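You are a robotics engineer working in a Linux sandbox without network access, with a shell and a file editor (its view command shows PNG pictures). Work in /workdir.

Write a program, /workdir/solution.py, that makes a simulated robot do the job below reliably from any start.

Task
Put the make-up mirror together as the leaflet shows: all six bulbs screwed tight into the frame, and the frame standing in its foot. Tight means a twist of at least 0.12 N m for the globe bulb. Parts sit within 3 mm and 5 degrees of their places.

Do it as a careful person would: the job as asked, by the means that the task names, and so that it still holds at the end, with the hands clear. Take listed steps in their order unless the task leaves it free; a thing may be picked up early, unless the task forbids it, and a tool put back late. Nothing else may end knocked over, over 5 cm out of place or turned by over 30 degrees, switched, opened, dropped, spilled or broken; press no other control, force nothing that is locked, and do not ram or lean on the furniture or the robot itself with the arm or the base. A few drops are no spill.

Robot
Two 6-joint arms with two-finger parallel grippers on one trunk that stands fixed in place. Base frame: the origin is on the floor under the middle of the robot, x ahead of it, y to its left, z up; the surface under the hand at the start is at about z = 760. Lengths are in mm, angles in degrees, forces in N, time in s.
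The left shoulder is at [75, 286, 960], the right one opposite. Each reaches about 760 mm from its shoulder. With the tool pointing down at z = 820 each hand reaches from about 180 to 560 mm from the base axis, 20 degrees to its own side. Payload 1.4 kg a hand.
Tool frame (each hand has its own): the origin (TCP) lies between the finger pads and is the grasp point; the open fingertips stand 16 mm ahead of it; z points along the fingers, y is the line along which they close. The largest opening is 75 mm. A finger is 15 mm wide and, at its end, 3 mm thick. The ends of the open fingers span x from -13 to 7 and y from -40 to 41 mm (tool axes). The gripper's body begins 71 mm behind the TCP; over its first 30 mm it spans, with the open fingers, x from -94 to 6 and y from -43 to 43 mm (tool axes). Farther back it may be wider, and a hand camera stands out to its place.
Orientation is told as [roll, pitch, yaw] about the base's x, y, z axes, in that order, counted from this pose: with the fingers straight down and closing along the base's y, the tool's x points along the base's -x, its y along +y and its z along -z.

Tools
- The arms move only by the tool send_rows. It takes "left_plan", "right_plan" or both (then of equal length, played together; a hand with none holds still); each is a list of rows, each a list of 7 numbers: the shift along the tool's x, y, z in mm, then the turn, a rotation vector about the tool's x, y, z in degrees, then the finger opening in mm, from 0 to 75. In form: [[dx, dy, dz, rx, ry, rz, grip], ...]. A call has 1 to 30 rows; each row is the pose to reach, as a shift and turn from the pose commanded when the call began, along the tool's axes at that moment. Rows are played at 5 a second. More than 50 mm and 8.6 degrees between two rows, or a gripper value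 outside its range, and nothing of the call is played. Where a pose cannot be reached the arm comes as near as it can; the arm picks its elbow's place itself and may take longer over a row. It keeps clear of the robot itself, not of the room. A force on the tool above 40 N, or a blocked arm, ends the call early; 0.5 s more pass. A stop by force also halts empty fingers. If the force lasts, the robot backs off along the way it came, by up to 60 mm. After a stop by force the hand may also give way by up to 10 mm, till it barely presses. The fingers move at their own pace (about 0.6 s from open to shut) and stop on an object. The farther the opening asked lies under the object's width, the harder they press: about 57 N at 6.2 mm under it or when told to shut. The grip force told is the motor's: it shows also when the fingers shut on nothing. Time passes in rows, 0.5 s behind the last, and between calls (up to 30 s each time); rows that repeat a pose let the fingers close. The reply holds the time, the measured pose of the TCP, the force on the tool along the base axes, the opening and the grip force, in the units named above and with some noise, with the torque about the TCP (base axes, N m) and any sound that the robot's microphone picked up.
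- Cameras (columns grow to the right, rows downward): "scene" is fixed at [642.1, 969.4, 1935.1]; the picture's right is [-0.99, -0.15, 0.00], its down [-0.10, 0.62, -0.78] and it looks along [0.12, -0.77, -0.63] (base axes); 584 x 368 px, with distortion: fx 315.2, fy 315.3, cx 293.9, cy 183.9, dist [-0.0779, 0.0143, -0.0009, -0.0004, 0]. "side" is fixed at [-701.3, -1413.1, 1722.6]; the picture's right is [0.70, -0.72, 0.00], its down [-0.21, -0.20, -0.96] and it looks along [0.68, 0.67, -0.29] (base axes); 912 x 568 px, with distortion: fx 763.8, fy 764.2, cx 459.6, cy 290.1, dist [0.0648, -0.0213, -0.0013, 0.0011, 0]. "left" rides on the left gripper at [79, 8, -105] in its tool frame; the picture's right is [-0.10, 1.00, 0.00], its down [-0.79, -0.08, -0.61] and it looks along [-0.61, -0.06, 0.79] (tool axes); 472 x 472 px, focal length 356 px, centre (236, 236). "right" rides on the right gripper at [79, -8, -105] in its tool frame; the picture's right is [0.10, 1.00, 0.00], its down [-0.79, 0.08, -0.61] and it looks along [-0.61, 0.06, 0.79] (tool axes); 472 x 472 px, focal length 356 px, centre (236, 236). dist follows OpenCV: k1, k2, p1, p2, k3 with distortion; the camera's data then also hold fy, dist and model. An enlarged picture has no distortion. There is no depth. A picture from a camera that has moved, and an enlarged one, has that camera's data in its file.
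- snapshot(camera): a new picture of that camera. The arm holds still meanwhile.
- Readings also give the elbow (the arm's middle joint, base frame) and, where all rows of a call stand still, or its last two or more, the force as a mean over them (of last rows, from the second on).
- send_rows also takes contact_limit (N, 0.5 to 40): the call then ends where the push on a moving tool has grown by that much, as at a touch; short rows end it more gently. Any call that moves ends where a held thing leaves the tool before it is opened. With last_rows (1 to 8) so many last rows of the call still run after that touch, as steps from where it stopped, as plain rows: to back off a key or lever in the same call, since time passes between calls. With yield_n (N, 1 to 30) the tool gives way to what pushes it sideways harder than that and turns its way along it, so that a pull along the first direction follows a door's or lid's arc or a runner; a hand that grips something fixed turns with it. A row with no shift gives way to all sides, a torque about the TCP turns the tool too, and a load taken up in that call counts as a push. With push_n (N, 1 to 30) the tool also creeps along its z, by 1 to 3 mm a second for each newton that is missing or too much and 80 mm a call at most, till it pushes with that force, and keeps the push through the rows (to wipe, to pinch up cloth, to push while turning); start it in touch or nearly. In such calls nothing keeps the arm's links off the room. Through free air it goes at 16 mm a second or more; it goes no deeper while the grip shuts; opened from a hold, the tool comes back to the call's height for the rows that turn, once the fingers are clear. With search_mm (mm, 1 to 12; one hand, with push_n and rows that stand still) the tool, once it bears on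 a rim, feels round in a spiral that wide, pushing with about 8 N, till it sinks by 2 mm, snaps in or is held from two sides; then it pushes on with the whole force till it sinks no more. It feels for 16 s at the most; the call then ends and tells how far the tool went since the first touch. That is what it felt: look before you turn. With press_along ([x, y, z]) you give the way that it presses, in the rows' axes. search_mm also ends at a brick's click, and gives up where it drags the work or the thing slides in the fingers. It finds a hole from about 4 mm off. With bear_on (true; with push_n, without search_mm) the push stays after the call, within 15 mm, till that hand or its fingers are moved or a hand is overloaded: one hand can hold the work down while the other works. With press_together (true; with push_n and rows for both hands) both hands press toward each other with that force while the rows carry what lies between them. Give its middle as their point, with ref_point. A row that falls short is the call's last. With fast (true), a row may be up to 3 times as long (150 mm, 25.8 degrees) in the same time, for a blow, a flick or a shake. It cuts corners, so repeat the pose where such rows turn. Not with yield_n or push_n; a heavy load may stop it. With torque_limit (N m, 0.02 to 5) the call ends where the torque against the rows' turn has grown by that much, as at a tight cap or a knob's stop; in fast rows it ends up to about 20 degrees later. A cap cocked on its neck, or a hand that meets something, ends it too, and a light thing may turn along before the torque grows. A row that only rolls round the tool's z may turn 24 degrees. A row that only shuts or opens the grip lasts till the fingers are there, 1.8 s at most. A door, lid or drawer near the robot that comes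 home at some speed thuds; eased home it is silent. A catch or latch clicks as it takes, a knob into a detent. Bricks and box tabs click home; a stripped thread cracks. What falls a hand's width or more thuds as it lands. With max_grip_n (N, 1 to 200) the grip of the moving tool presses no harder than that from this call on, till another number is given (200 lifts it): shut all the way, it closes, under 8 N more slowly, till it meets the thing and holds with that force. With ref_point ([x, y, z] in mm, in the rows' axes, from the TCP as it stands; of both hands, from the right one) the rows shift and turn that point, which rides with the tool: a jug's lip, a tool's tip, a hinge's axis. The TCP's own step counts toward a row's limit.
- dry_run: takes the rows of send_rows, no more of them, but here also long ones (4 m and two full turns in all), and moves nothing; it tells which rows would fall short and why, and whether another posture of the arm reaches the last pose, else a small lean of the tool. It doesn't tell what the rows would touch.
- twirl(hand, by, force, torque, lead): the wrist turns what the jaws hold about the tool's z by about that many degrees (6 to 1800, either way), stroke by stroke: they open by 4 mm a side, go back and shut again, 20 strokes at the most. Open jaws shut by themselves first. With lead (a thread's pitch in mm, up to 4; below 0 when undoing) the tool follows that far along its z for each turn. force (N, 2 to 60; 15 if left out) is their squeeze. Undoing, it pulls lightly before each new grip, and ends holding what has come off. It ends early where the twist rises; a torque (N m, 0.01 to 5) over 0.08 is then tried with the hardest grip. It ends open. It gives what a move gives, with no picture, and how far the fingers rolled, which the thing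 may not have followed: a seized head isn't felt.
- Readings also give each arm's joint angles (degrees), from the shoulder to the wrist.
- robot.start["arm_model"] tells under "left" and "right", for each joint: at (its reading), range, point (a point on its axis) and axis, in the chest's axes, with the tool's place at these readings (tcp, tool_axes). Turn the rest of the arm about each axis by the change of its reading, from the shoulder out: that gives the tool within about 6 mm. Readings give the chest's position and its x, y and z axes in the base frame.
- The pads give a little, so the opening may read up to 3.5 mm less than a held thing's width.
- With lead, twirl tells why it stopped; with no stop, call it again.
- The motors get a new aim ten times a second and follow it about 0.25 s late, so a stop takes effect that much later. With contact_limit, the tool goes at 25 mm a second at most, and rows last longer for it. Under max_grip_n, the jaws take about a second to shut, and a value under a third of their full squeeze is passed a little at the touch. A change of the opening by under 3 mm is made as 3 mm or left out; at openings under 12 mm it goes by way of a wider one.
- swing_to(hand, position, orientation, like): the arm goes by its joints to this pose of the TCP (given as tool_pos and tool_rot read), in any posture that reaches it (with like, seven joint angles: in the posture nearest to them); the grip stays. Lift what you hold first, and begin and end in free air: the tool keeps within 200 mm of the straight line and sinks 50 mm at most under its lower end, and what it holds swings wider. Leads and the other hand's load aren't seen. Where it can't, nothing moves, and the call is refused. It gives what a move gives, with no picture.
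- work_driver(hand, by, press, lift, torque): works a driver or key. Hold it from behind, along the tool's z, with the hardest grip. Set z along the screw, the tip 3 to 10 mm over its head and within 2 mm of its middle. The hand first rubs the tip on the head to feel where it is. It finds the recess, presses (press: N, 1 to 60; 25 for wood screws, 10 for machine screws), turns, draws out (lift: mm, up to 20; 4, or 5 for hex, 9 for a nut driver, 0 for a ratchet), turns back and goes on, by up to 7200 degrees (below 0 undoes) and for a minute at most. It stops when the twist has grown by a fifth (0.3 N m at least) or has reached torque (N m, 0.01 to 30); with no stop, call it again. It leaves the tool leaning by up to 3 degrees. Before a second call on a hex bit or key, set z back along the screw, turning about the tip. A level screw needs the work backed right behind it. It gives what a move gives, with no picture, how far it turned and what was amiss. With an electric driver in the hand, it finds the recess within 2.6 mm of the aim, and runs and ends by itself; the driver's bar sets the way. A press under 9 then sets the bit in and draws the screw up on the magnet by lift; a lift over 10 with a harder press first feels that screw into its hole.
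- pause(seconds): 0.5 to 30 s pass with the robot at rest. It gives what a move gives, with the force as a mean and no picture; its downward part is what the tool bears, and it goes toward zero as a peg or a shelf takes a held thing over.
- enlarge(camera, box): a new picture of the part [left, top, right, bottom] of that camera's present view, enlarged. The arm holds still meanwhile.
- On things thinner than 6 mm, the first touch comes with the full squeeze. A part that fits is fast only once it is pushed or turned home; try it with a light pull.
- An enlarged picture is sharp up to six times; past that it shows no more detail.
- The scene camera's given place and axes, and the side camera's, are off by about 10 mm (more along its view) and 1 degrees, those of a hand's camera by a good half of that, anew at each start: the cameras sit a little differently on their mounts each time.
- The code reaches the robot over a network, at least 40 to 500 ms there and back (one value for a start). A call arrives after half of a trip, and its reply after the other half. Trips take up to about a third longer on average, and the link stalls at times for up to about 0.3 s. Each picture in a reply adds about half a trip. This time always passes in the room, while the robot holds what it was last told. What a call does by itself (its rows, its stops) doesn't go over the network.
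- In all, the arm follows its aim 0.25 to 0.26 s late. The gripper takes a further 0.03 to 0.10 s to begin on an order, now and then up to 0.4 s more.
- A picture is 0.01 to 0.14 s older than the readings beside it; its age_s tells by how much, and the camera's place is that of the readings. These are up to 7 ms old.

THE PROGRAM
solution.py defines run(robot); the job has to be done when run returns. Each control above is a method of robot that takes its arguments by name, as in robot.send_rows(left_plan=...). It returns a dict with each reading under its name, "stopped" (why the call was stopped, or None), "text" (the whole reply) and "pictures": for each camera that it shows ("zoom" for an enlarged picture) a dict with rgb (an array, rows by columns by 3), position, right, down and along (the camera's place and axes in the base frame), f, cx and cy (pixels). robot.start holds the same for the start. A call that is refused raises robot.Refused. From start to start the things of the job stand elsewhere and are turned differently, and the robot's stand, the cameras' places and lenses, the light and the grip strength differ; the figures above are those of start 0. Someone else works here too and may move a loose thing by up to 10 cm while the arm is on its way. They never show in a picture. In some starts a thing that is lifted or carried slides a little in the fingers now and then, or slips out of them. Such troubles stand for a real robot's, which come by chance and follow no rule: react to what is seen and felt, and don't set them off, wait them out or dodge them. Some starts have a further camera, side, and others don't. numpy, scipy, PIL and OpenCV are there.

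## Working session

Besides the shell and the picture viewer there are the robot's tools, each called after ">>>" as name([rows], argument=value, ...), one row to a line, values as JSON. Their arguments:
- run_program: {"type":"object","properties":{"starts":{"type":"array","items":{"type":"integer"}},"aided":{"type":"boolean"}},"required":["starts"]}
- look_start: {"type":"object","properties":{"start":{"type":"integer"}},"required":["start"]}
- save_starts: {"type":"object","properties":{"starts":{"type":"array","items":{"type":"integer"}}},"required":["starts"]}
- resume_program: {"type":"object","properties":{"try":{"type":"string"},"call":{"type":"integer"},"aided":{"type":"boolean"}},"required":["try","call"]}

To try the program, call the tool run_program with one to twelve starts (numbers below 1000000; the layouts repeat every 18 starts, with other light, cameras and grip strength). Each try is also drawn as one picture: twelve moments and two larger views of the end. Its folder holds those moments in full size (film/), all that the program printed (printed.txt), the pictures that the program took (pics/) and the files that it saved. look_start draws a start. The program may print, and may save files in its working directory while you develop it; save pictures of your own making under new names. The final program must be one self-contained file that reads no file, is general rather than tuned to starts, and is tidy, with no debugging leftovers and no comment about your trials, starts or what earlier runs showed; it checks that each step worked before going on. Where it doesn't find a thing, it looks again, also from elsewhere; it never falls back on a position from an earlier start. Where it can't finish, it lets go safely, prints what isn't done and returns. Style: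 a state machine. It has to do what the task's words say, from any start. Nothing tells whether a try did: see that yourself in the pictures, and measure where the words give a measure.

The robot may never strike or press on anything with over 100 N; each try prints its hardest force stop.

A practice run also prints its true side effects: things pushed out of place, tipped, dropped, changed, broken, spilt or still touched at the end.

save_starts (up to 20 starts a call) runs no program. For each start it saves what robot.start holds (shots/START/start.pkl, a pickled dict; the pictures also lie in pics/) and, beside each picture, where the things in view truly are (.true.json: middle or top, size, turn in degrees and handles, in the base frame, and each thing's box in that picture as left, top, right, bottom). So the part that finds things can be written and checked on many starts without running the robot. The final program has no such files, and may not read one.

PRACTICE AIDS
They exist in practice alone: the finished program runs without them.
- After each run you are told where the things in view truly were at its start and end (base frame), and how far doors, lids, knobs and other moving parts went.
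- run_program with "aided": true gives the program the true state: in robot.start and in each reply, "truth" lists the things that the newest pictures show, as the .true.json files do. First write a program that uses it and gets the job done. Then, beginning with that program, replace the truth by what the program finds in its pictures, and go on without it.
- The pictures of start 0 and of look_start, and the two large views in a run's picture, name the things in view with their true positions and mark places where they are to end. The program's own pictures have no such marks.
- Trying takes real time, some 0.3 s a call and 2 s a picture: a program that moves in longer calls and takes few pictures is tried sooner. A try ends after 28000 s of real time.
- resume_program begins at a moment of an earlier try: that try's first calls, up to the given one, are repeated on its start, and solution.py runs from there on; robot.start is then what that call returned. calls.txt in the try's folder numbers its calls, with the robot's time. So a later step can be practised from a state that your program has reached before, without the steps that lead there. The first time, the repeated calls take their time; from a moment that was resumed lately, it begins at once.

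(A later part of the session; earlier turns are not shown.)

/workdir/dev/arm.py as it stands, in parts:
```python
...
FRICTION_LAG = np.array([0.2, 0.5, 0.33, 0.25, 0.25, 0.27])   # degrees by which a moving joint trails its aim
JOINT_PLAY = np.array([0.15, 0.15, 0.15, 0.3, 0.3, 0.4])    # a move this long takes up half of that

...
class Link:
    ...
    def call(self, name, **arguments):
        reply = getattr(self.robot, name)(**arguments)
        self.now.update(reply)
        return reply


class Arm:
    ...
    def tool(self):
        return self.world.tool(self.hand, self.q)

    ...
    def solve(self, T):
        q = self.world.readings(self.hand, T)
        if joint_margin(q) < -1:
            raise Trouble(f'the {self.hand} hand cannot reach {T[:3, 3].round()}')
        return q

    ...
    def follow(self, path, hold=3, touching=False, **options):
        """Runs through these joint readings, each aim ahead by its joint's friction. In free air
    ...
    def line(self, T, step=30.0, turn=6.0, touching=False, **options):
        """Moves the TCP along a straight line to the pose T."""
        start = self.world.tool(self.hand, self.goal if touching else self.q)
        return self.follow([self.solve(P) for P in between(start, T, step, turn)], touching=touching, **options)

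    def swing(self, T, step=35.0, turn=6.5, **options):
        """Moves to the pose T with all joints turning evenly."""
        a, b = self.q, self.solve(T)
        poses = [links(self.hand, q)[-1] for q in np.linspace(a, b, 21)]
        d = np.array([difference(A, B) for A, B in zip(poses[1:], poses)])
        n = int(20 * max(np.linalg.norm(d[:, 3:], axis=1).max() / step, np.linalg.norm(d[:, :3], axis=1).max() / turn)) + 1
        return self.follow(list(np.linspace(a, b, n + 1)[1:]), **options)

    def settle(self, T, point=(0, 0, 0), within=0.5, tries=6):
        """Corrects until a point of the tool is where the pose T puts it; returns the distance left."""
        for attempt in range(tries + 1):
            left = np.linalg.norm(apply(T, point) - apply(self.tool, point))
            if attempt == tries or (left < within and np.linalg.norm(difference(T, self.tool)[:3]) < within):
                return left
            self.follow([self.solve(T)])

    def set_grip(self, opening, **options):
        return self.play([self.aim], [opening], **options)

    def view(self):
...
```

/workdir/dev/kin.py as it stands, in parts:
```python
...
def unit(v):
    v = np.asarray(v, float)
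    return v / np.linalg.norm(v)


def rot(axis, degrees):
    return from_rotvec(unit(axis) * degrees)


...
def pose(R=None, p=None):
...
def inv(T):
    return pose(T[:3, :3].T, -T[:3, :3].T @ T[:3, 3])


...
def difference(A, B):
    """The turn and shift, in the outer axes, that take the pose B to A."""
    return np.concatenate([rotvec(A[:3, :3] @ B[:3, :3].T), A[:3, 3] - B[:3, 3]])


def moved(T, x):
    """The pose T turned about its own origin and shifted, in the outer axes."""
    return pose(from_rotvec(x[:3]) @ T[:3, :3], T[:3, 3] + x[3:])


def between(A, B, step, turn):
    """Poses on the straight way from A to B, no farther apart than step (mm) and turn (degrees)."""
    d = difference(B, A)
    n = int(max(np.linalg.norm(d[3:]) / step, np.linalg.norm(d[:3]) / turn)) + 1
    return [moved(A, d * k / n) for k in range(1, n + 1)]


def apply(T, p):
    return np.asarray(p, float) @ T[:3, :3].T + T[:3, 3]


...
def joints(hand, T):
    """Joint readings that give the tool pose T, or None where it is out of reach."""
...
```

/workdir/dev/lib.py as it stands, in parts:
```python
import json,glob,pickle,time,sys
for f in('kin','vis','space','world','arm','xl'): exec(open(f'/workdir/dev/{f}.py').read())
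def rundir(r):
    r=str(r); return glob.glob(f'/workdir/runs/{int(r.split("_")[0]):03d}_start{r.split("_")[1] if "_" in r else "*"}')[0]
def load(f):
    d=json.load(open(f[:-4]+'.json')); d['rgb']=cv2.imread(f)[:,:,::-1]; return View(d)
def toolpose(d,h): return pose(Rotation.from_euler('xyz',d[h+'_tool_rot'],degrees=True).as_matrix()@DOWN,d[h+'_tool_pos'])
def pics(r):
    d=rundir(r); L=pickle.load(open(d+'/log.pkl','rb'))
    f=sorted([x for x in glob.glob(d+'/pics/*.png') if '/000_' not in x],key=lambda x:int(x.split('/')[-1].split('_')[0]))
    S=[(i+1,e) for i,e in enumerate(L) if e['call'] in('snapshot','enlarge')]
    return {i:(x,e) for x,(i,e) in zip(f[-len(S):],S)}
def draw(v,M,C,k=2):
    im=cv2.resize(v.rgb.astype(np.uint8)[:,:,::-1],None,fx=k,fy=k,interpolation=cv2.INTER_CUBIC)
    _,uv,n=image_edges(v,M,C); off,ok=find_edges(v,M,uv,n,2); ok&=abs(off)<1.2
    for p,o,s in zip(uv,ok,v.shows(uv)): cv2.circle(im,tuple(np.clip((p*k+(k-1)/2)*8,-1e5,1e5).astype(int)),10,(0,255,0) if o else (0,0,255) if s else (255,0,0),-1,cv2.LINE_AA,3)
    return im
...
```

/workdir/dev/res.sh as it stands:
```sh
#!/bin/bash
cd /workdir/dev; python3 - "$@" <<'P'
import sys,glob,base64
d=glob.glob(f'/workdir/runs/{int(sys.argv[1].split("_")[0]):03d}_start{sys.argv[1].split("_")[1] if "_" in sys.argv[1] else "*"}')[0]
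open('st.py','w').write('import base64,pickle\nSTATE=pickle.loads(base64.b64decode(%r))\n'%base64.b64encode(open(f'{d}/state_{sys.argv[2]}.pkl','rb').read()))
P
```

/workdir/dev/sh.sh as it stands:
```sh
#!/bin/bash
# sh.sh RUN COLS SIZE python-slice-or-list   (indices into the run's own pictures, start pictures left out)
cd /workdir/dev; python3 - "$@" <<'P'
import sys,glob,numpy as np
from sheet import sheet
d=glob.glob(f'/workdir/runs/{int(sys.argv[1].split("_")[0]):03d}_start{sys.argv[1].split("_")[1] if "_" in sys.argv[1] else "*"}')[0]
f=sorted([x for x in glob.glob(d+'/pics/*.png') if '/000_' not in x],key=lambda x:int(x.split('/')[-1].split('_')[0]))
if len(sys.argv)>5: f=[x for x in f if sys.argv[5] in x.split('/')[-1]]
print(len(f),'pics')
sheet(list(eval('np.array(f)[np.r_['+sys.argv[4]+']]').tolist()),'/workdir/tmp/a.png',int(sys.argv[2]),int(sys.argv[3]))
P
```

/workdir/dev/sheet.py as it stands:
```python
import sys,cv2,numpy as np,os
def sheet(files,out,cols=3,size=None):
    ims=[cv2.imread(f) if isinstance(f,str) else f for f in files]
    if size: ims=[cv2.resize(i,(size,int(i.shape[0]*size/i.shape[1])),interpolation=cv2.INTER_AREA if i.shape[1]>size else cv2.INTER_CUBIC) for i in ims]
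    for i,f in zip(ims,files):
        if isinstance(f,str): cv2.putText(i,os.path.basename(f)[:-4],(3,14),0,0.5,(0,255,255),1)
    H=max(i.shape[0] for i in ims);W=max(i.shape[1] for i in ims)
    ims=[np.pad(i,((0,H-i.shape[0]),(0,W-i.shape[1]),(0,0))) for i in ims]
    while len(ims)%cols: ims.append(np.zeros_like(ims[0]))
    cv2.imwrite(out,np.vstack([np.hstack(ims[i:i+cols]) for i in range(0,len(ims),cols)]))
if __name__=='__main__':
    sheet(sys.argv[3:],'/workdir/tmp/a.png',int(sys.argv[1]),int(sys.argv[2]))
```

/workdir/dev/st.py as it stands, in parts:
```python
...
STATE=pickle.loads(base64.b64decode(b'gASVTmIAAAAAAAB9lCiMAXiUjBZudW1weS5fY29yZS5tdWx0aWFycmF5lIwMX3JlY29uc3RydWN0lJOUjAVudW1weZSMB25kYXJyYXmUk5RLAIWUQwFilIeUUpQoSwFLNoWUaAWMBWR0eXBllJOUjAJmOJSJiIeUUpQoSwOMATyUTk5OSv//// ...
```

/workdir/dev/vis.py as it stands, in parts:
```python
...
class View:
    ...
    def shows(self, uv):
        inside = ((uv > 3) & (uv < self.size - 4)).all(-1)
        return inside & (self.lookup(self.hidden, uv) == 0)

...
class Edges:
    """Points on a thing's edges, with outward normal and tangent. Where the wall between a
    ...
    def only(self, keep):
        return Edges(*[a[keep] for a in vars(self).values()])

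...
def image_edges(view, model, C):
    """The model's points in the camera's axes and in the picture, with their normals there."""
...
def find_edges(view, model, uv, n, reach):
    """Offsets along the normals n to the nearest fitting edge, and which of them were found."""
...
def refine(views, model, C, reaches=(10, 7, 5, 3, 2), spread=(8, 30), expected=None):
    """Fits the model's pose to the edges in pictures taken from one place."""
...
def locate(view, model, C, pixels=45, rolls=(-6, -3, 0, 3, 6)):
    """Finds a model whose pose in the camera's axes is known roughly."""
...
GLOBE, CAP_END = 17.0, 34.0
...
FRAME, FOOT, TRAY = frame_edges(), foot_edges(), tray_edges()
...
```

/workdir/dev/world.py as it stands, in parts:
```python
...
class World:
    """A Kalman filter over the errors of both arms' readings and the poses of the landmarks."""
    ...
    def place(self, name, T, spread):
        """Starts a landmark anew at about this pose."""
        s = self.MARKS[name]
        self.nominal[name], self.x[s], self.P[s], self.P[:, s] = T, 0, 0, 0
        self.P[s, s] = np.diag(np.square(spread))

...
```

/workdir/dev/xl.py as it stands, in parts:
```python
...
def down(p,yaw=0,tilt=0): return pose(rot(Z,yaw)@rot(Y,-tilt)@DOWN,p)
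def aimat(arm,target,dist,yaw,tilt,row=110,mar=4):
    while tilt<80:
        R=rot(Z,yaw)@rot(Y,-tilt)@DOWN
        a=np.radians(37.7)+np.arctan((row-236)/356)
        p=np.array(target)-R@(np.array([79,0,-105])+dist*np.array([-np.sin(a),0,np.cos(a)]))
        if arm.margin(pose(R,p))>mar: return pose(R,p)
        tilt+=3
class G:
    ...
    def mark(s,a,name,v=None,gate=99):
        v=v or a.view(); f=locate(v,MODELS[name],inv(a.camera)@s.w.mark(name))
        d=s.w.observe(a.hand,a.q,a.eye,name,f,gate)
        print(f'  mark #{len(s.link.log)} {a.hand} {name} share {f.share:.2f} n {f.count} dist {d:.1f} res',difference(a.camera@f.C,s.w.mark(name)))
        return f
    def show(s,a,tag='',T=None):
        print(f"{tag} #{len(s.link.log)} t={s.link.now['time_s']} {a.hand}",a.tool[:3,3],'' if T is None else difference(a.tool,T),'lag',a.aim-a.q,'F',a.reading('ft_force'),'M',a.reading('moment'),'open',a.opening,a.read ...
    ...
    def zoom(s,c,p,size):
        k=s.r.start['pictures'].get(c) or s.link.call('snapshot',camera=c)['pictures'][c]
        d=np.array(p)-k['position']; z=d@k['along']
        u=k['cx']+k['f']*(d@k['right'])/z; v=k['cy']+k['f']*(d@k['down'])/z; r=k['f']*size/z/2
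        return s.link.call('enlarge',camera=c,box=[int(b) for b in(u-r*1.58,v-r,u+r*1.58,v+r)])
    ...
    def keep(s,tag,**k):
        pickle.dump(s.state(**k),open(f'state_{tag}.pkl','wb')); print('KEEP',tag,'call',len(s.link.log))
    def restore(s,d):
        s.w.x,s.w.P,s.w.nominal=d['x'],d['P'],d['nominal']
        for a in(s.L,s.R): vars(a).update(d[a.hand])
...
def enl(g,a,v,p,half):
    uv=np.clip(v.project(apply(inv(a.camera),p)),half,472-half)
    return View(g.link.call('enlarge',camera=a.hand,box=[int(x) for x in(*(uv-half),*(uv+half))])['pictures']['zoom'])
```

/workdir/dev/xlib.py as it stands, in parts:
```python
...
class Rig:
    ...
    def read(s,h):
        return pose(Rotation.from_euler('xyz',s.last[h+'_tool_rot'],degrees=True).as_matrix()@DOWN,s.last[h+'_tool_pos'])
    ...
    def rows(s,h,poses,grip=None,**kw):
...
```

```bash
cd /workdir/dev && python3 - <<'E'
s=open('arm.py').read()
s=s.replace("[0.15, 0.15, 0.15, 0.3, 0.3, 0.4]","[0.25, 0.2, 0.25, 0.45, 0.45, 0.5]")
s=s.replace("            self.follow([self.solve(T)])","            self.follow(list(self.q + np.outer((0.25, 0.5, 0.7), self.solve(T) - self.q)), hold=2)")
s=s.replace("within=0.5, tries=6","within=0.8, tries=6")
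open('arm.py','w').write(s)
E
cat > e4.py <<'E'
def main(g):
    L,R,w=g.L,g.R,g.w
    g.restore(STATE); H=STATE['H']
    TIP=pose(None,(0,-25,-150))
    def see(update=True):
        nonlocal H
        v=L.view(); z=enl(g,L,v,w.mark('foot')[:3,3]+[0,0,45],90)
        f=locate(v,FRAME,inv(L.camera)@R.tool@H); o=locate(v,FOOT,inv(L.camera)@w.mark('foot'))
        f2=refine([v,z],FRAME,f.C,(4,3,2,2)); o2=refine([v,z],FOOT,o.C,(4,3,2,2))
        print('seen',f'{f.share:.2f} {o.share:.2f}',difference(inv(o2.C)@f2.C@TIP,pose(None,(0,-25,32))))
        if update: H=inv(R.tool)@w.mark('foot')@inv(o2.C)@f2.C
    def at(x,y,h,tilt): return w.mark('foot')@pose(rot(X,tilt),(x,y-25,32+h))@inv(TIP)@inv(H)
    for h in(8,4):
        see(); R.line(at(0,5,h,6),step=4,turn=2); R.settle(at(0,5,h,6),apply(H@TIP,(0,0,0)),tries=3)
    see()
    g.keep('hover',H=H)
    def go(*pts,tag=''):
        P=[]; last=w.tool('right',R.goal)
        for p in pts: P+=between(last,at(*p),2,1); last=at(*p)
        R.follow([R.solve(T) for T in P],touching=True); g.show(R,tag,last); see(False)
    go((0,5,-9,6),tag='down')
    go((4,5,-9,6),(-4,5,-9,6),(7,5,-9,6),(-7,5,-9,6),(0,5,-9,6),tag='sweep')
    go((0,-4,-9,6),tag='side')
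    go((0,-4,-12,0),(0,0,-15,0),tag='level')
    go((0,0,-30,0),tag='down')
    go((0,0,-42,0),tag='down')
    g.keep('in',H=H)
    g.zoom('side',w.mark('foot')[:3,3]+[0,0,100],400)
E
./mk.sh kin.py vis.py space.py world.py arm.py xl.py st.py e4.py
```

```text
(no output)
```

>>> resume_program(try="008_start0", call=38)

```text
start 0: the program ran to its end; ended at 97 s after 33 calls; force stops 0; side effects: glam frame is still touched; picture: runs/013_start0/film.png
truly, at the start (base frame, mm): pink mirror frame middle [415.0, -308.0, 818.0], turned 180.0 degrees; globe bulb middle [417.0, 321.0, 782.0], turned 10.0 degrees; globe bulb middle [315.0, 122.0, 783.0], turned -58.0 degrees; globe bulb middle [320.0, 279.0, 785.0], turned 38.0 degrees; globe bulb middle [499.0, 134.0, 783.0], turned 52.0 degrees; globe bulb middle [381.0, -57.0, 786.0], turned 96.0 degrees; globe bulb middle [317.0, -59.0, 786.0], turned -93.0 degrees; mirror kit board middle [415.0, -70.0, 782.0], turned -90.0 degrees; pink mirror foot middle [475.0, -70.0, 785.0], turned -90.0 degrees; mirror kit leaflet middle [643.0, -70.0, 893.0], turned -90.0 degrees
truly, at the end (base frame, mm): pink mirror frame middle [475.0, -69.0, 906.0], turned -90.0 degrees; globe bulb middle [417.0, 321.0, 782.0], turned 10.0 degrees; globe bulb middle [315.0, 122.0, 783.0], turned -58.0 degrees; globe bulb middle [320.0, 279.0, 785.0], turned 38.0 degrees; globe bulb middle [499.0, 134.0, 783.0], turned 52.0 degrees; globe bulb middle [381.0, -57.0, 786.0], turned 96.0 degrees; globe bulb middle [317.0, -59.0, 786.0], turned -93.0 degrees; pink mirror foot middle [475.0, -70.0, 786.0], turned -90.0 degrees; mirror kit board middle [415.0, -70.0, 782.0], turned -90.0 degrees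; mirror kit leaflet middle [643.0, -70.0, 893.0], turned -90.0 degrees; eye pencil middle [769.0, -168.0, 835.0], turned -89.0 degrees; lip crayon middle [794.0, -167.0, 827.0], turned -91.0 degrees; lipstick cap middle [787.0, -69.0, 816.0], turned 172.0 degrees; lipstick cap middle [788.0, -44.0, 806.0], turned 174.0 degrees; blusher brush middle [814.0, -171.0, 833.0], turned -89.0 degrees; lipstick cap middle [812.0, -47.0, 808.0], turned 169.0 degrees
seen 0.74 0.78 [-0.58  1.16 -0.13 -5.41  1.04 12.64]
seen 0.71 0.82 [ 6.15  0.35  0.32 -1.57  6.75  7.06]
seen 0.72 0.82 [ 6.17 -0.29 -0.04  0.91  5.27  4.6 ]
KEEP hover call 13
down #14 t=74.3 right [ 453.63 -150.16  949.41] [ 0.24 -1.07 -0.11  2.67  1.09  8.29] lag [-0.22  0.17 -0.05 -3.89  0.19  1.02] F [-1.5, 0.1, 2.4] M [-0.21, 0.3, 0.06] open 22.4 57.1
seen 0.70 0.74 [ 5.19  1.47 -0.04 -0.76  3.57 -0.93]
sweep #17 t=81.0 right [ 451.85 -151.61  943.42] [ 0.4  -0.7  -0.42  0.89 -0.36  2.31] lag [-0.22 -0.31 -1.55 -2.93 -0.11  0.59] F [-4.2, -0.8, -3.0] M [-0.12, 0.0, -0.11] open 22.4 57.2
seen 0.72 0.64 [ 5.18  1.4  -0.39 -1.78  2.11 -7.15]
side #20 t=84.1 right [ 453.51 -154.3   945.07] [ 0.96 -0.59  0.39  2.54  5.95  3.95] lag [-0.62 -1.73  0.05 -3.52  0.32 -0.14] F [3.5, 4.0, -2.8] M [-0.14, 0.11, -0.1] open 22.4 57.0
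seen 0.71 0.65 [ 5.68  1.44  0.44 -0.87  1.45 -5.25]
level #23 t=88.4 right [ 452.11 -136.77  943.65] [ 1.03 -0.43  0.43  1.17  3.58  2.82] lag [ 0.15 -0.34 -1.15 -3.26  1.23  0.14] F [-1.8, -2.6, -2.1] M [-0.06, 0.07, 0.06] open 22.4 56.9
seen 0.68 0.52 [ -0.16   1.64   0.41  -1.87   1.92 -11.42]
down #26 t=91.9 right [ 452.18 -136.02  932.16] [ 0.86 -0.61  0.56  1.25  4.34  6.33] lag [ 0.01  0.16 -0.17 -4.06  1.13  0.39] F [-0.1, -1.4, 2.2] M [-0.12, 0.34, 0.15] open 22.4 57.1
seen 0.66 0.54 [  8.1   -2.29   6.2  -15.03  22.43  -1.57]
down #29 t=95.3 right [ 456.45 -135.68  932.36] [ 1.76 -2.81 -0.11  5.53  4.68 18.53] lag [ 0.01  1.01  0.08 -2.76  0.32  0.54] F [-3.7, -2.3, 4.0] M [-0.07, 0.22, 0.22] open 22.4 57.2
seen 0.68 0.53 [ -1.71  -4.83  -0.8   -0.3    4.61 -20.81]
KEEP in call 31
KEEP end call 33
```

```bash
cd /workdir/dev && ./res.sh 13 in && cat > e6.py <<'E'
def tr(g,tag):
    g.link.call('snapshot',camera='side'); print(tag,[(t['name'][-5:],t['centre'],t['yaw'],t['tilt']) for t in g.link.now['truth'] if 'pink' in t['name']])
def main(g):
    L,R,w=g.L,g.R,g.w
    g.restore(STATE); H=STATE['H']
    def at(x,y,h,tilt=0,lean=0): return w.mark('foot')@pose(rot(X,tilt)@rot(Y,lean),(x,y,32+h))@pose(None,(0,0,150))@inv(H)
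    def go(*pts,tag=''):
        P=[]; last=w.tool('right',R.goal)
        for p in pts: P+=between(last,at(*p),2,1); last=at(*p)
        R.follow([R.solve(T) for T in P],touching=True); g.show(R,tag,last); tr(g,tag)
    go((0,0,-42,0,2),(0,0,-42,0,-2),(0,0,-42,2,0),(0,0,-42,-2,0),(0,0,-42),tag='wiggle')
    go((0,0,-55),tag='more')
    go((0,0,-28),tag='ease')
    R.set_grip(40); g.show(R,'open'); tr(g,'open')
    R.line(R.tool@pose(None,(0,0,-50)),step=10); tr(g,'away')
    R.grip=75; R.swing(aimat(R,w.mark('foot')[:3,3]+[0,0,60],380,50,45,row=130)); tr(g,'away')
    w.place('frame',w.mark('foot')@pose(None,(0,0,155)),[2,2,2,3,3,5])
    g.mark(L,'frame'); g.mark(R,'frame'); print(difference(w.mark('frame'),w.mark('foot')))
    g.zoom('side',w.mark('foot')[:3,3]+[0,0,100],300)
    g.keep('stands')
E
./mk.sh kin.py vis.py space.py world.py arm.py xl.py st.py e6.py
```

```text
(no output)
```

>>> resume_program(try="013_start0", call=69, aided=true)

```text
start 0: the program ran to its end; ended at 118 s after 16 calls; force stops 0; side effects: none; picture: runs/014_start0/film.png
truly, at the start (base frame, mm): pink mirror frame middle [415.0, -308.0, 818.0], turned 180.0 degrees; globe bulb middle [417.0, 321.0, 782.0], turned 10.0 degrees; globe bulb middle [315.0, 122.0, 783.0], turned -58.0 degrees; globe bulb middle [320.0, 279.0, 785.0], turned 38.0 degrees; globe bulb middle [499.0, 134.0, 783.0], turned 52.0 degrees; globe bulb middle [381.0, -57.0, 786.0], turned 96.0 degrees; globe bulb middle [317.0, -59.0, 786.0], turned -93.0 degrees; mirror kit board middle [415.0, -70.0, 782.0], turned -90.0 degrees; pink mirror foot middle [475.0, -70.0, 785.0], turned -90.0 degrees; mirror kit leaflet middle [643.0, -70.0, 893.0], turned -90.0 degrees
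truly, at the end (base frame, mm): pink mirror frame middle [467.0, -70.0, 904.0], turned -90.0 degrees; globe bulb middle [417.0, 321.0, 782.0], turned 10.0 degrees; globe bulb middle [315.0, 122.0, 783.0], turned -58.0 degrees; globe bulb middle [320.0, 279.0, 785.0], turned 38.0 degrees; globe bulb middle [499.0, 134.0, 783.0], turned 52.0 degrees; globe bulb middle [381.0, -57.0, 786.0], turned 96.0 degrees; globe bulb middle [317.0, -59.0, 786.0], turned -93.0 degrees; mirror kit board middle [415.0, -70.0, 782.0], turned -90.0 degrees; pink mirror foot middle [476.0, -70.0, 785.0], turned -90.0 degrees; mirror kit leaflet middle [643.0, -70.0, 893.0], turned -90.0 degrees
wiggle #1 t=101.4 right [ 457.58 -134.98  933.65] [ 1.1  -3.52 -0.4   6.67  5.38 19.82] lag [-0.8  -0.43  0.22 -1.86 -1.18  1.61] F [-0.5, 2.9, 0.1] M [-0.21, 0.01, 0.15] open 22.4 57.1
wiggle [('frame', [475.0, -67.0, 906.0], -90.0, 87), (' foot', [476.0, -70.0, 785.0], -90.0, 1)]
more #3 t=104.3 right [ 462.84 -134.84  933.08] [ 2.6  -5.64 -0.87 11.94  5.52 32.25] lag [-0.39  1.42  0.49 -0.46 -1.22  1.46] F [-4.7, -1.8, 6.7] M [-0.17, 0.16, 0.2] open 22.4 57.7
more [('frame', [480.0, -68.0, 907.0], -90.0, 85), (' foot', [477.0, -70.0, 787.0], -90.0, 3)]
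ease #5 t=108.5 right [ 456.09 -134.31  935.46] [ 3.21 -2.01 -0.15  5.15  6.05  7.63] lag [-0.16 -1.65 -1.23 -0.69  0.62 -0.82] F [2.6, 3.0, -7.4] M [0.08, -0.29, -0.23] open 22.1 57.2
ease [('frame', [474.0, -66.0, 906.0], -90.0, 88), (' foot', [476.0, -70.0, 785.0], -90.0, 0)]
open #7 t=109.8 right [ 457.36 -133.52  942.95]  lag [-0.17 -0.8  -0.78 -1.15  0.59 -0.69] F [-1.5, 0.5, -3.1] M [0.01, 0.07, 0.03] open 40.3 0.1
open [('frame', [474.0, -67.0, 905.0], -90.0, 88), (' foot', [476.0, -70.0, 785.0], -90.0, 0)]
away [('frame', [467.0, -70.0, 904.0], -90.0, 91), (' foot', [476.0, -70.0, 785.0], -90.0, 0)]
away [('frame', [467.0, -70.0, 904.0], -90.0, 91), (' foot', [476.0, -70.0, 785.0], -90.0, 0)]
  mark #13 left frame share 0.75 n 361 dist 1.3 res [-0.   -0.01 -0.   -0.12  0.02  0.02]
  mark #14 right frame share 0.73 n 341 dist 3.7 res [-0.08  0.03 -0.11 -0.24 -1.16  0.28]
[  0.11  -1.32   0.23  -2.58  -1.87 156.03]
KEEP stands call 16
KEEP end call 16
```

```bash
cd /workdir/dev && ./sh.sh 14 3 620 '-4,-3,-1'
```

```text
11 pics
```

View /workdir/tmp/a.png

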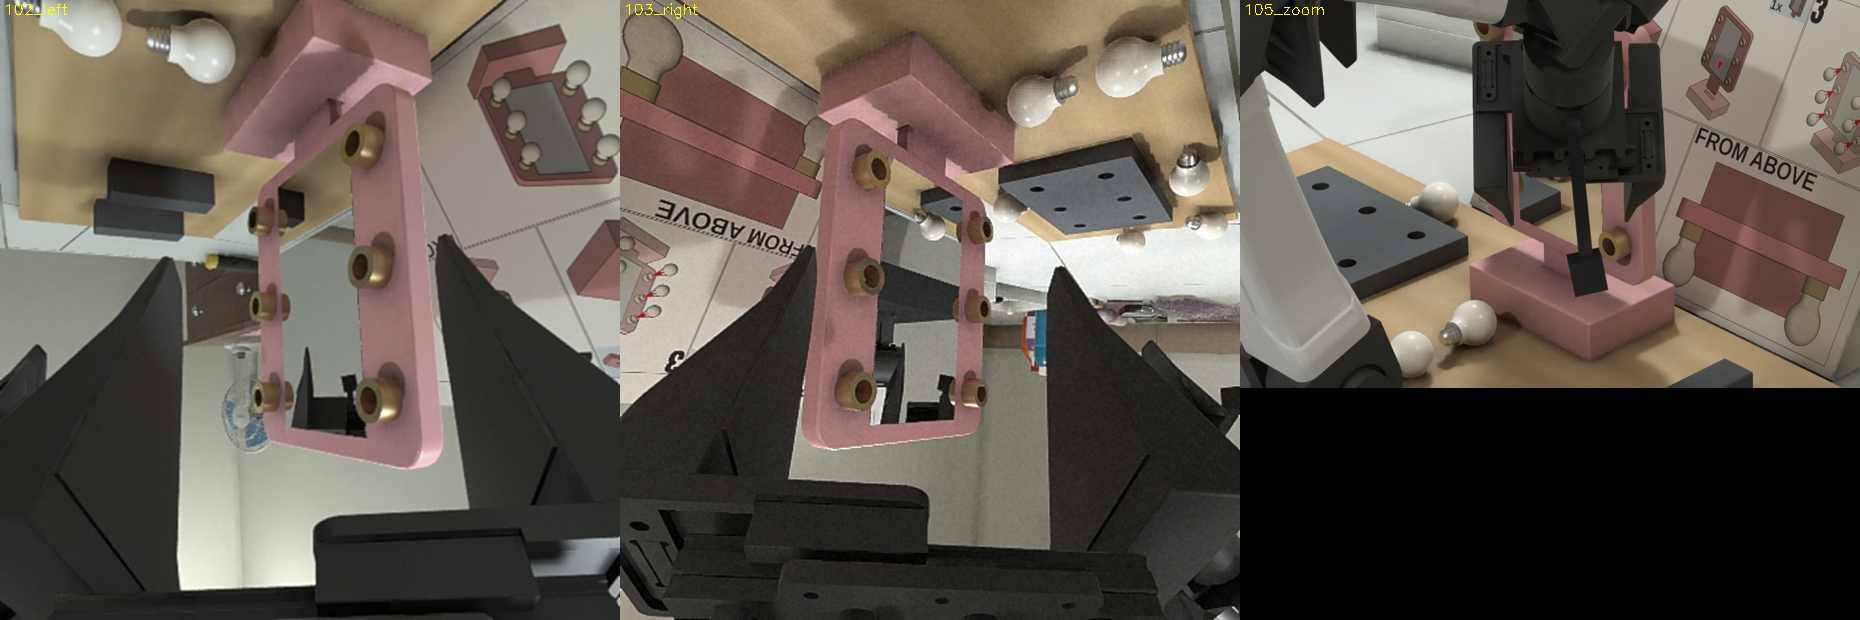

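```bash
cd /workdir/dev
./res.sh 14 stands; tail -1 ../runs/014_start0/calls.txt; cat > e7.py <<'E'
def main(g):
    L,R,w=g.L,g.R,g.w
    g.restore(STATE); F=w.mark('frame')
    g.swing(R,down([280,-380,1000]),F)
    w.place('tray',pose(None,(415,165,769)),[.2,.2,.5,8,8,.5])
    for yaw,tilt in((-30,20),(0,10),(30,30)):
        g.swing(L,aimat(L,(415,165,787),300,yaw,tilt),F); g.mark(L,'tray')
    print(w.mark('tray'))
    for p in((320,279,786),(315,122,786),(417,321,786)):
        for yaw,tilt in((0,0),(0,45)):
            g.swing(L,aimat(L,p,200,yaw,tilt),F); v=L.view(); enl(g,L,v,p,60)
    g.keep('looked')
E
./mk.sh kin.py vis.py space.py world.py arm.py xl.py st.py e7.py
```

```text
85 118.0 s enlarge
```

>>> resume_program(try="014_start0", call=85, aided=true)

```text
start 0: the program ran to its end; ended at 150 s after 25 calls; force stops 0; side effects: none; picture: runs/015_start0/film.png
truly, at the start (base frame, mm): pink mirror frame middle [415.0, -308.0, 818.0], turned 180.0 degrees; globe bulb middle [417.0, 321.0, 782.0], turned 10.0 degrees; globe bulb middle [315.0, 122.0, 783.0], turned -58.0 degrees; globe bulb middle [320.0, 279.0, 785.0], turned 38.0 degrees; globe bulb middle [499.0, 134.0, 783.0], turned 52.0 degrees; globe bulb middle [381.0, -57.0, 786.0], turned 96.0 degrees; globe bulb middle [317.0, -59.0, 786.0], turned -93.0 degrees; mirror kit board middle [415.0, -70.0, 782.0], turned -90.0 degrees; pink mirror foot middle [475.0, -70.0, 785.0], turned -90.0 degrees; mirror kit leaflet middle [643.0, -70.0, 893.0], turned -90.0 degrees
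truly, at the end (base frame, mm): pink mirror frame middle [467.0, -70.0, 904.0], turned -90.0 degrees; globe bulb middle [417.0, 321.0, 782.0], turned 10.0 degrees; globe bulb middle [315.0, 122.0, 783.0], turned -58.0 degrees; globe bulb middle [320.0, 279.0, 785.0], turned 38.0 degrees; globe bulb middle [499.0, 134.0, 783.0], turned 52.0 degrees; globe bulb middle [381.0, -57.0, 786.0], turned 96.0 degrees; globe bulb middle [317.0, -59.0, 786.0], turned -93.0 degrees; mirror kit board middle [415.0, -70.0, 782.0], turned -90.0 degrees; pink mirror foot middle [476.0, -70.0, 785.0], turned -90.0 degrees; side hook middle [774.0, 425.0, 815.0], turned 108.0 degrees; side hook middle [801.0, 432.0, 815.0], turned 108.0 degrees
  mark #3 left tray share 0.88 n 184 dist 1.9 res [ 0.35  0.05  0.17 -0.2   0.13  0.25]
  mark #5 left tray share 0.92 n 187 dist 3.9 res [ 0.02 -0.01 -0.16 -0.13 -1.12  0.76]
  mark #7 left tray share 0.93 n 200 dist 2.9 res [-0.18  0.12 -0.09 -0.29 -0.95  0.4 ]
[[  1.    -0.    -0.   410.4 ]
 [  0.     1.    -0.   159.53]
 [  0.     0.     1.   769.29]
 [  0.     0.     0.     1.  ]]
KEEP looked call 25
KEEP end call 25
```

```bash
cd /workdir/dev && ./sh.sh 15 3 620 '-6:0' zoom;  ./sh.sh 15 3 620 '-6,-5,-4,-3,-2,-1' zoom
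```

```text
7 pics
7 pics
```

View /workdir/tmp/a.png

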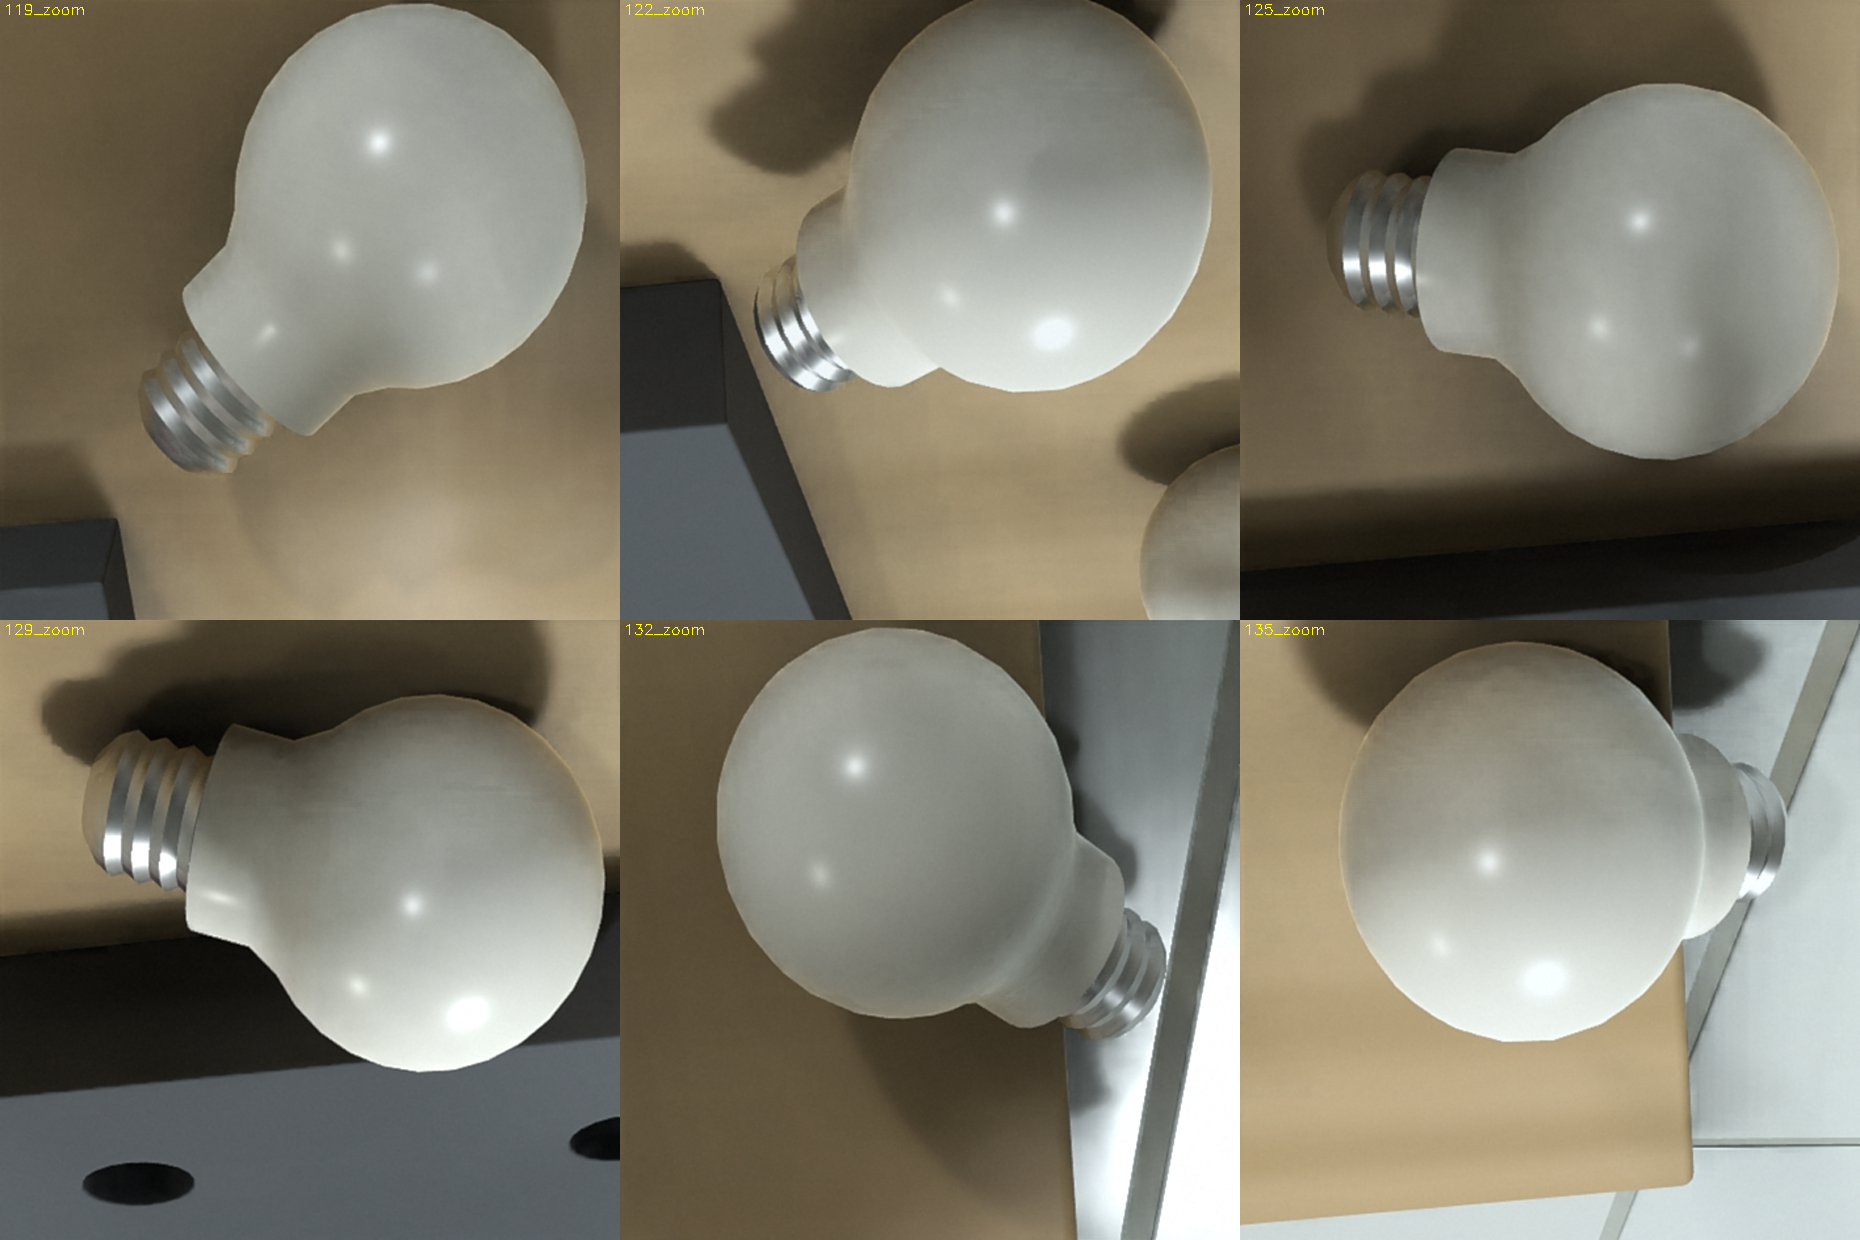

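```bash
cd /workdir/dev && cat > bulb.py <<'E'


# ---------------------------------------------------------------- bulbs

NECK, NECK_END, CAP, THREAD_END = 9.5, 21.5, 6.3, 31.0


def bulb_radius(s):
    """The bulb's radius at a distance s from the globe's middle toward the cap."""
    stem = np.interp(s, [0, NECK_END, NECK_END + 0.01, THREAD_END, CAP_END, CAP_END + 0.01],
                     [NECK, NECK, CAP, CAP, 2.5, 0], left=0)
    return np.maximum(np.sqrt(np.maximum(GLOBE ** 2 - s ** 2, 0)), stem)


def bulb_outline(eye):
    """The outline of a bulb, its z toward the cap, as it is seen from eye."""
    def ring(axis, count):
        u = unit(np.cross(axis, eye + [0.01, 0.02, 0] + 9 * np.roll(axis, 1)))
        a = np.arange(count)[:, None] * 2 * np.pi / count
        return np.cos(a) * u + np.sin(a) * np.cross(axis, u)

    distance, across = np.linalg.norm(eye), max(np.hypot(*eye[:2]), 2 * NECK)
    toward, k = unit([*eye[:2] + 1e-6, 0]), GLOBE / np.linalg.norm(eye)
    n = ring(eye / distance, 48) * np.sqrt(1 - k * k) + k * eye / distance
    parts = [(GLOBE * n, n, np.cross(n, eye))]
    for radius, along in ((NECK, np.arange(15.5, 21, 1.0)), (CAP, np.arange(22.5, 31, 1.2))):
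        for side in (1, -1):
            n = toward * radius / across + np.cross(Z, toward) * side * np.sqrt(1 - (radius / across) ** 2)
            parts.append((radius * n + np.outer(along, Z), np.tile(n, (len(along), 1)), np.tile(Z, (len(along), 1))))
    for radius, s, count in ((NECK, NECK_END, 28), (CAP, THREAD_END, 18)):
        n = ring(Z, count)
        parts.append((radius * n + s * Z, n + Z, np.cross(Z, n)))
    points, outward, tangents = (np.vstack(a) for a in zip(*parts))
    rays = (points - eye) / np.linalg.norm(points - eye, axis=1, keepdims=True)
    normals = np.cross(rays, tangents)
    normals *= (np.sign((normals * outward).sum(1)) / (np.linalg.norm(normals, axis=1) + 1e-9))[:, None]
    probe = (points + 0.5 * normals)[:, None] + rays[:, None] * np.arange(-45, 45, 0.8)[:, None]
    free = (np.hypot(probe[..., 0], probe[..., 1]) >= bulb_radius(probe[..., 2])).all(1)
    tangents = tangents / np.linalg.norm(tangents, axis=1, keepdims=True)
    return Edges(points, points, normals, tangents, 'any', 1).only(free)


def bulb_pose(middle, axis):
    """A pose with its origin in the globe's middle and its z toward the cap."""
    side = unit(np.cross(axis, np.eye(3)[np.argmin(np.abs(axis))]))
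    return pose(np.column_stack([side, np.cross(unit(axis), side), unit(axis)]), middle)


def fit_bulb(sights, T, reaches=(8, 5, 3, 2), spread=(30, 30, 30, 30), expected=None):
    """Fits a bulb's pose to pairs of a picture and its camera's pose. spread is how far its axis
    (degrees) and its middle's x, y and z (mm) may lie from the expected ones."""
    expected = T if expected is None else expected
    prior = np.diag(1 / np.array([spread[0]] * 2 + list(spread), float) ** 2)
    for reach in reaches:
        rows, offsets, stem, visible = [], [], [], []
        for view, camera in sights:
            model = bulb_outline(apply(inv(T), camera[:3, 3]))
            C = inv(camera) @ T
            P, uv, n = image_edges(view, model, C)
            offset, found = find_edges(view, model, uv, n, reach)
            shown = view.shows(uv)
            g = (np.column_stack([n, -(n * P[:, :2]).sum(1) / P[:, 2]]) * view.f / P[:, 2:]) @ camera[:3, :3].T
            lever = np.outer(model.front[:, 2] * (model.front[:, 2] > 15.2), T[:3, 2])
            rows.append(np.hstack([np.radians(np.cross(lever, g)), g])[found & shown])
            offsets.append(offset[found & shown])
            stem.append(lever.any(1)[found & shown])
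            visible.append(lever.any(1)[shown])
        J, r, stem, visible = np.vstack(rows), *map(np.concatenate, (offsets, stem, visible))
        back = np.concatenate([np.degrees(np.cross(T[:3, 2], expected[:3, 2])), expected[:3, 3] - T[:3, 3]])
        x = np.zeros(6)
        for scale in (1, 0.6, 0.4, 0.3, 0.3):
            w = 1 / (1 + ((r - J @ x) / (scale * reach)) ** 2) ** 2
            x = np.linalg.solve(J.T @ (J * w[:, None]) + prior, J.T @ (w * r) + prior @ back)
        T = moved(T, x)
    good = abs(r - J @ x) < 1.0
    return T, (good & ~stem).sum() / max((~visible).sum(), 16), (good & stem).sum() / max(visible.sum(), 10)
E
sed -i "s/for f in('kin','vis',/for f in('kin','vis','bulb',/" lib.py
cat >> lib.py <<'E'
def world(r,tag):
    st=pickle.load(open(rundir(r)+f'/state_{tag}.pkl','rb')); w=World(); w.x,w.P,w.nominal=st['x'],st['P'],st['nominal']; return w,st
def sight(P,i,w,st,h):
    f,e=P[i]; return load(f),w.tool(h,joints(h,toolpose(e,h)))@inv(st[h]['eye'])
def drawb(v,cam,T,k=2): return draw(v,bulb_outline(apply(inv(T),cam[:3,3])),inv(cam)@T,k)
def azel(T): a=T[:3,2]; return np.degrees([np.arctan2(a[1],a[0]),np.arcsin(a[2])])
def dirn(az,el): return rot(Z,az)@rot(Y,-el)@X
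E
cat > t1.py <<'E'
from lib import *
P=pics(15); w,st=world(15,'end'); print(list(P))
ims=[]
for (a,b),c,az,el in(((10,13),(320,279,785),-52,0),((16,19),(315,122,783),-148,-20),((22,25),(417,321,782),100,-22)):
    S=[sight(P,i,w,st,'left') for i in(a,b)]
    best=[]
    for z in range(0,360,30):
        d=dirn(z,el); T=bulb_pose(np.array(c)-8.5*d,d); t=time.time()
        T,s1,s2=fit_bulb(S,T,(30,20,12,8,5,3,2)); best.append((s1+s2,T,s1,s2))
    _,T,s1,s2=max(best,key=lambda b:b[0]); print(T[:3,3]+8.5*T[:3,2],azel(T),s1,s2,time.time()-t)
    for s,i in zip(S,(a,b)):
        T1,s1,s2=fit_bulb([s],T,(8,5,3,2)); print('   ',T1[:3,3]+8.5*T1[:3,2],azel(T1),s1,s2); ims.append(drawb(*s,T1))
        T1,s1,s2=fit_bulb([sight(P,i-1,w,st,'left')],T,(4,3,2,2)); print('      ',T1[:3,3]+8.5*T1[:3,2],azel(T1),s1,s2)
sheet(ims,'../tmp/a.png',3,620)
E
python3 t1.py
```

```text
[3, 5, 7, 9, 10, 12, 13, 15, 16, 18, 19, 21, 22, 24, 25]
[317.58 282.3  779.77] [-51.94   0.62] 0.410958904109589 0.4810126582278481 0.0465540885925293
    [317.23 282.47 780.67] [-52.28   3.61] 0.9459459459459459 0.4878048780487805
       [316.75 282.44 782.47] [-53.66   8.57] 0.9743589743589743 0.6829268292682927
    [318.73 282.21 779.16] [-52.5    0.61] 0.7878787878787878 0.5675675675675675
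       [318.15 282.14 779.5 ] [-52.9    0.59] 0.8717948717948718 0.7567567567567568
[312.29 124.87 780.7 ] [-96.61 -20.06] 0.3974358974358974 0.34523809523809523 0.029637575149536133
    [312.4  124.81 780.08] [-97.29 -17.03] 0.875 0.5714285714285714
       [312.04 124.69 781.26] [-97.88 -15.02] 0.9230769230769231 0.75
    [314.55 125.58 779.62] [-100.18  -17.23] 0.8205128205128205 0.46511627906976744
       [312.33 125.51 780.98] [-105.49  -13.71] 0.825 0.5681818181818182
[414.8  324.62 778.5 ] [ 47.24 -21.42] 0.35 0.4603174603174603 0.029512882232666016
    [413.69 323.96 779.61] [ 46.96 -18.5 ] 1.0 0.7317073170731707
       [413.42 323.97 780.56] [ 46.41 -20.53] 1.0 0.8536585365853658
    [415.46 324.64 778.07] [ 47.75 -21.08] 0.875 0.64
       [414.83 324.69 778.37] [ 47.57 -21.5 ] 0.9 0.75
```

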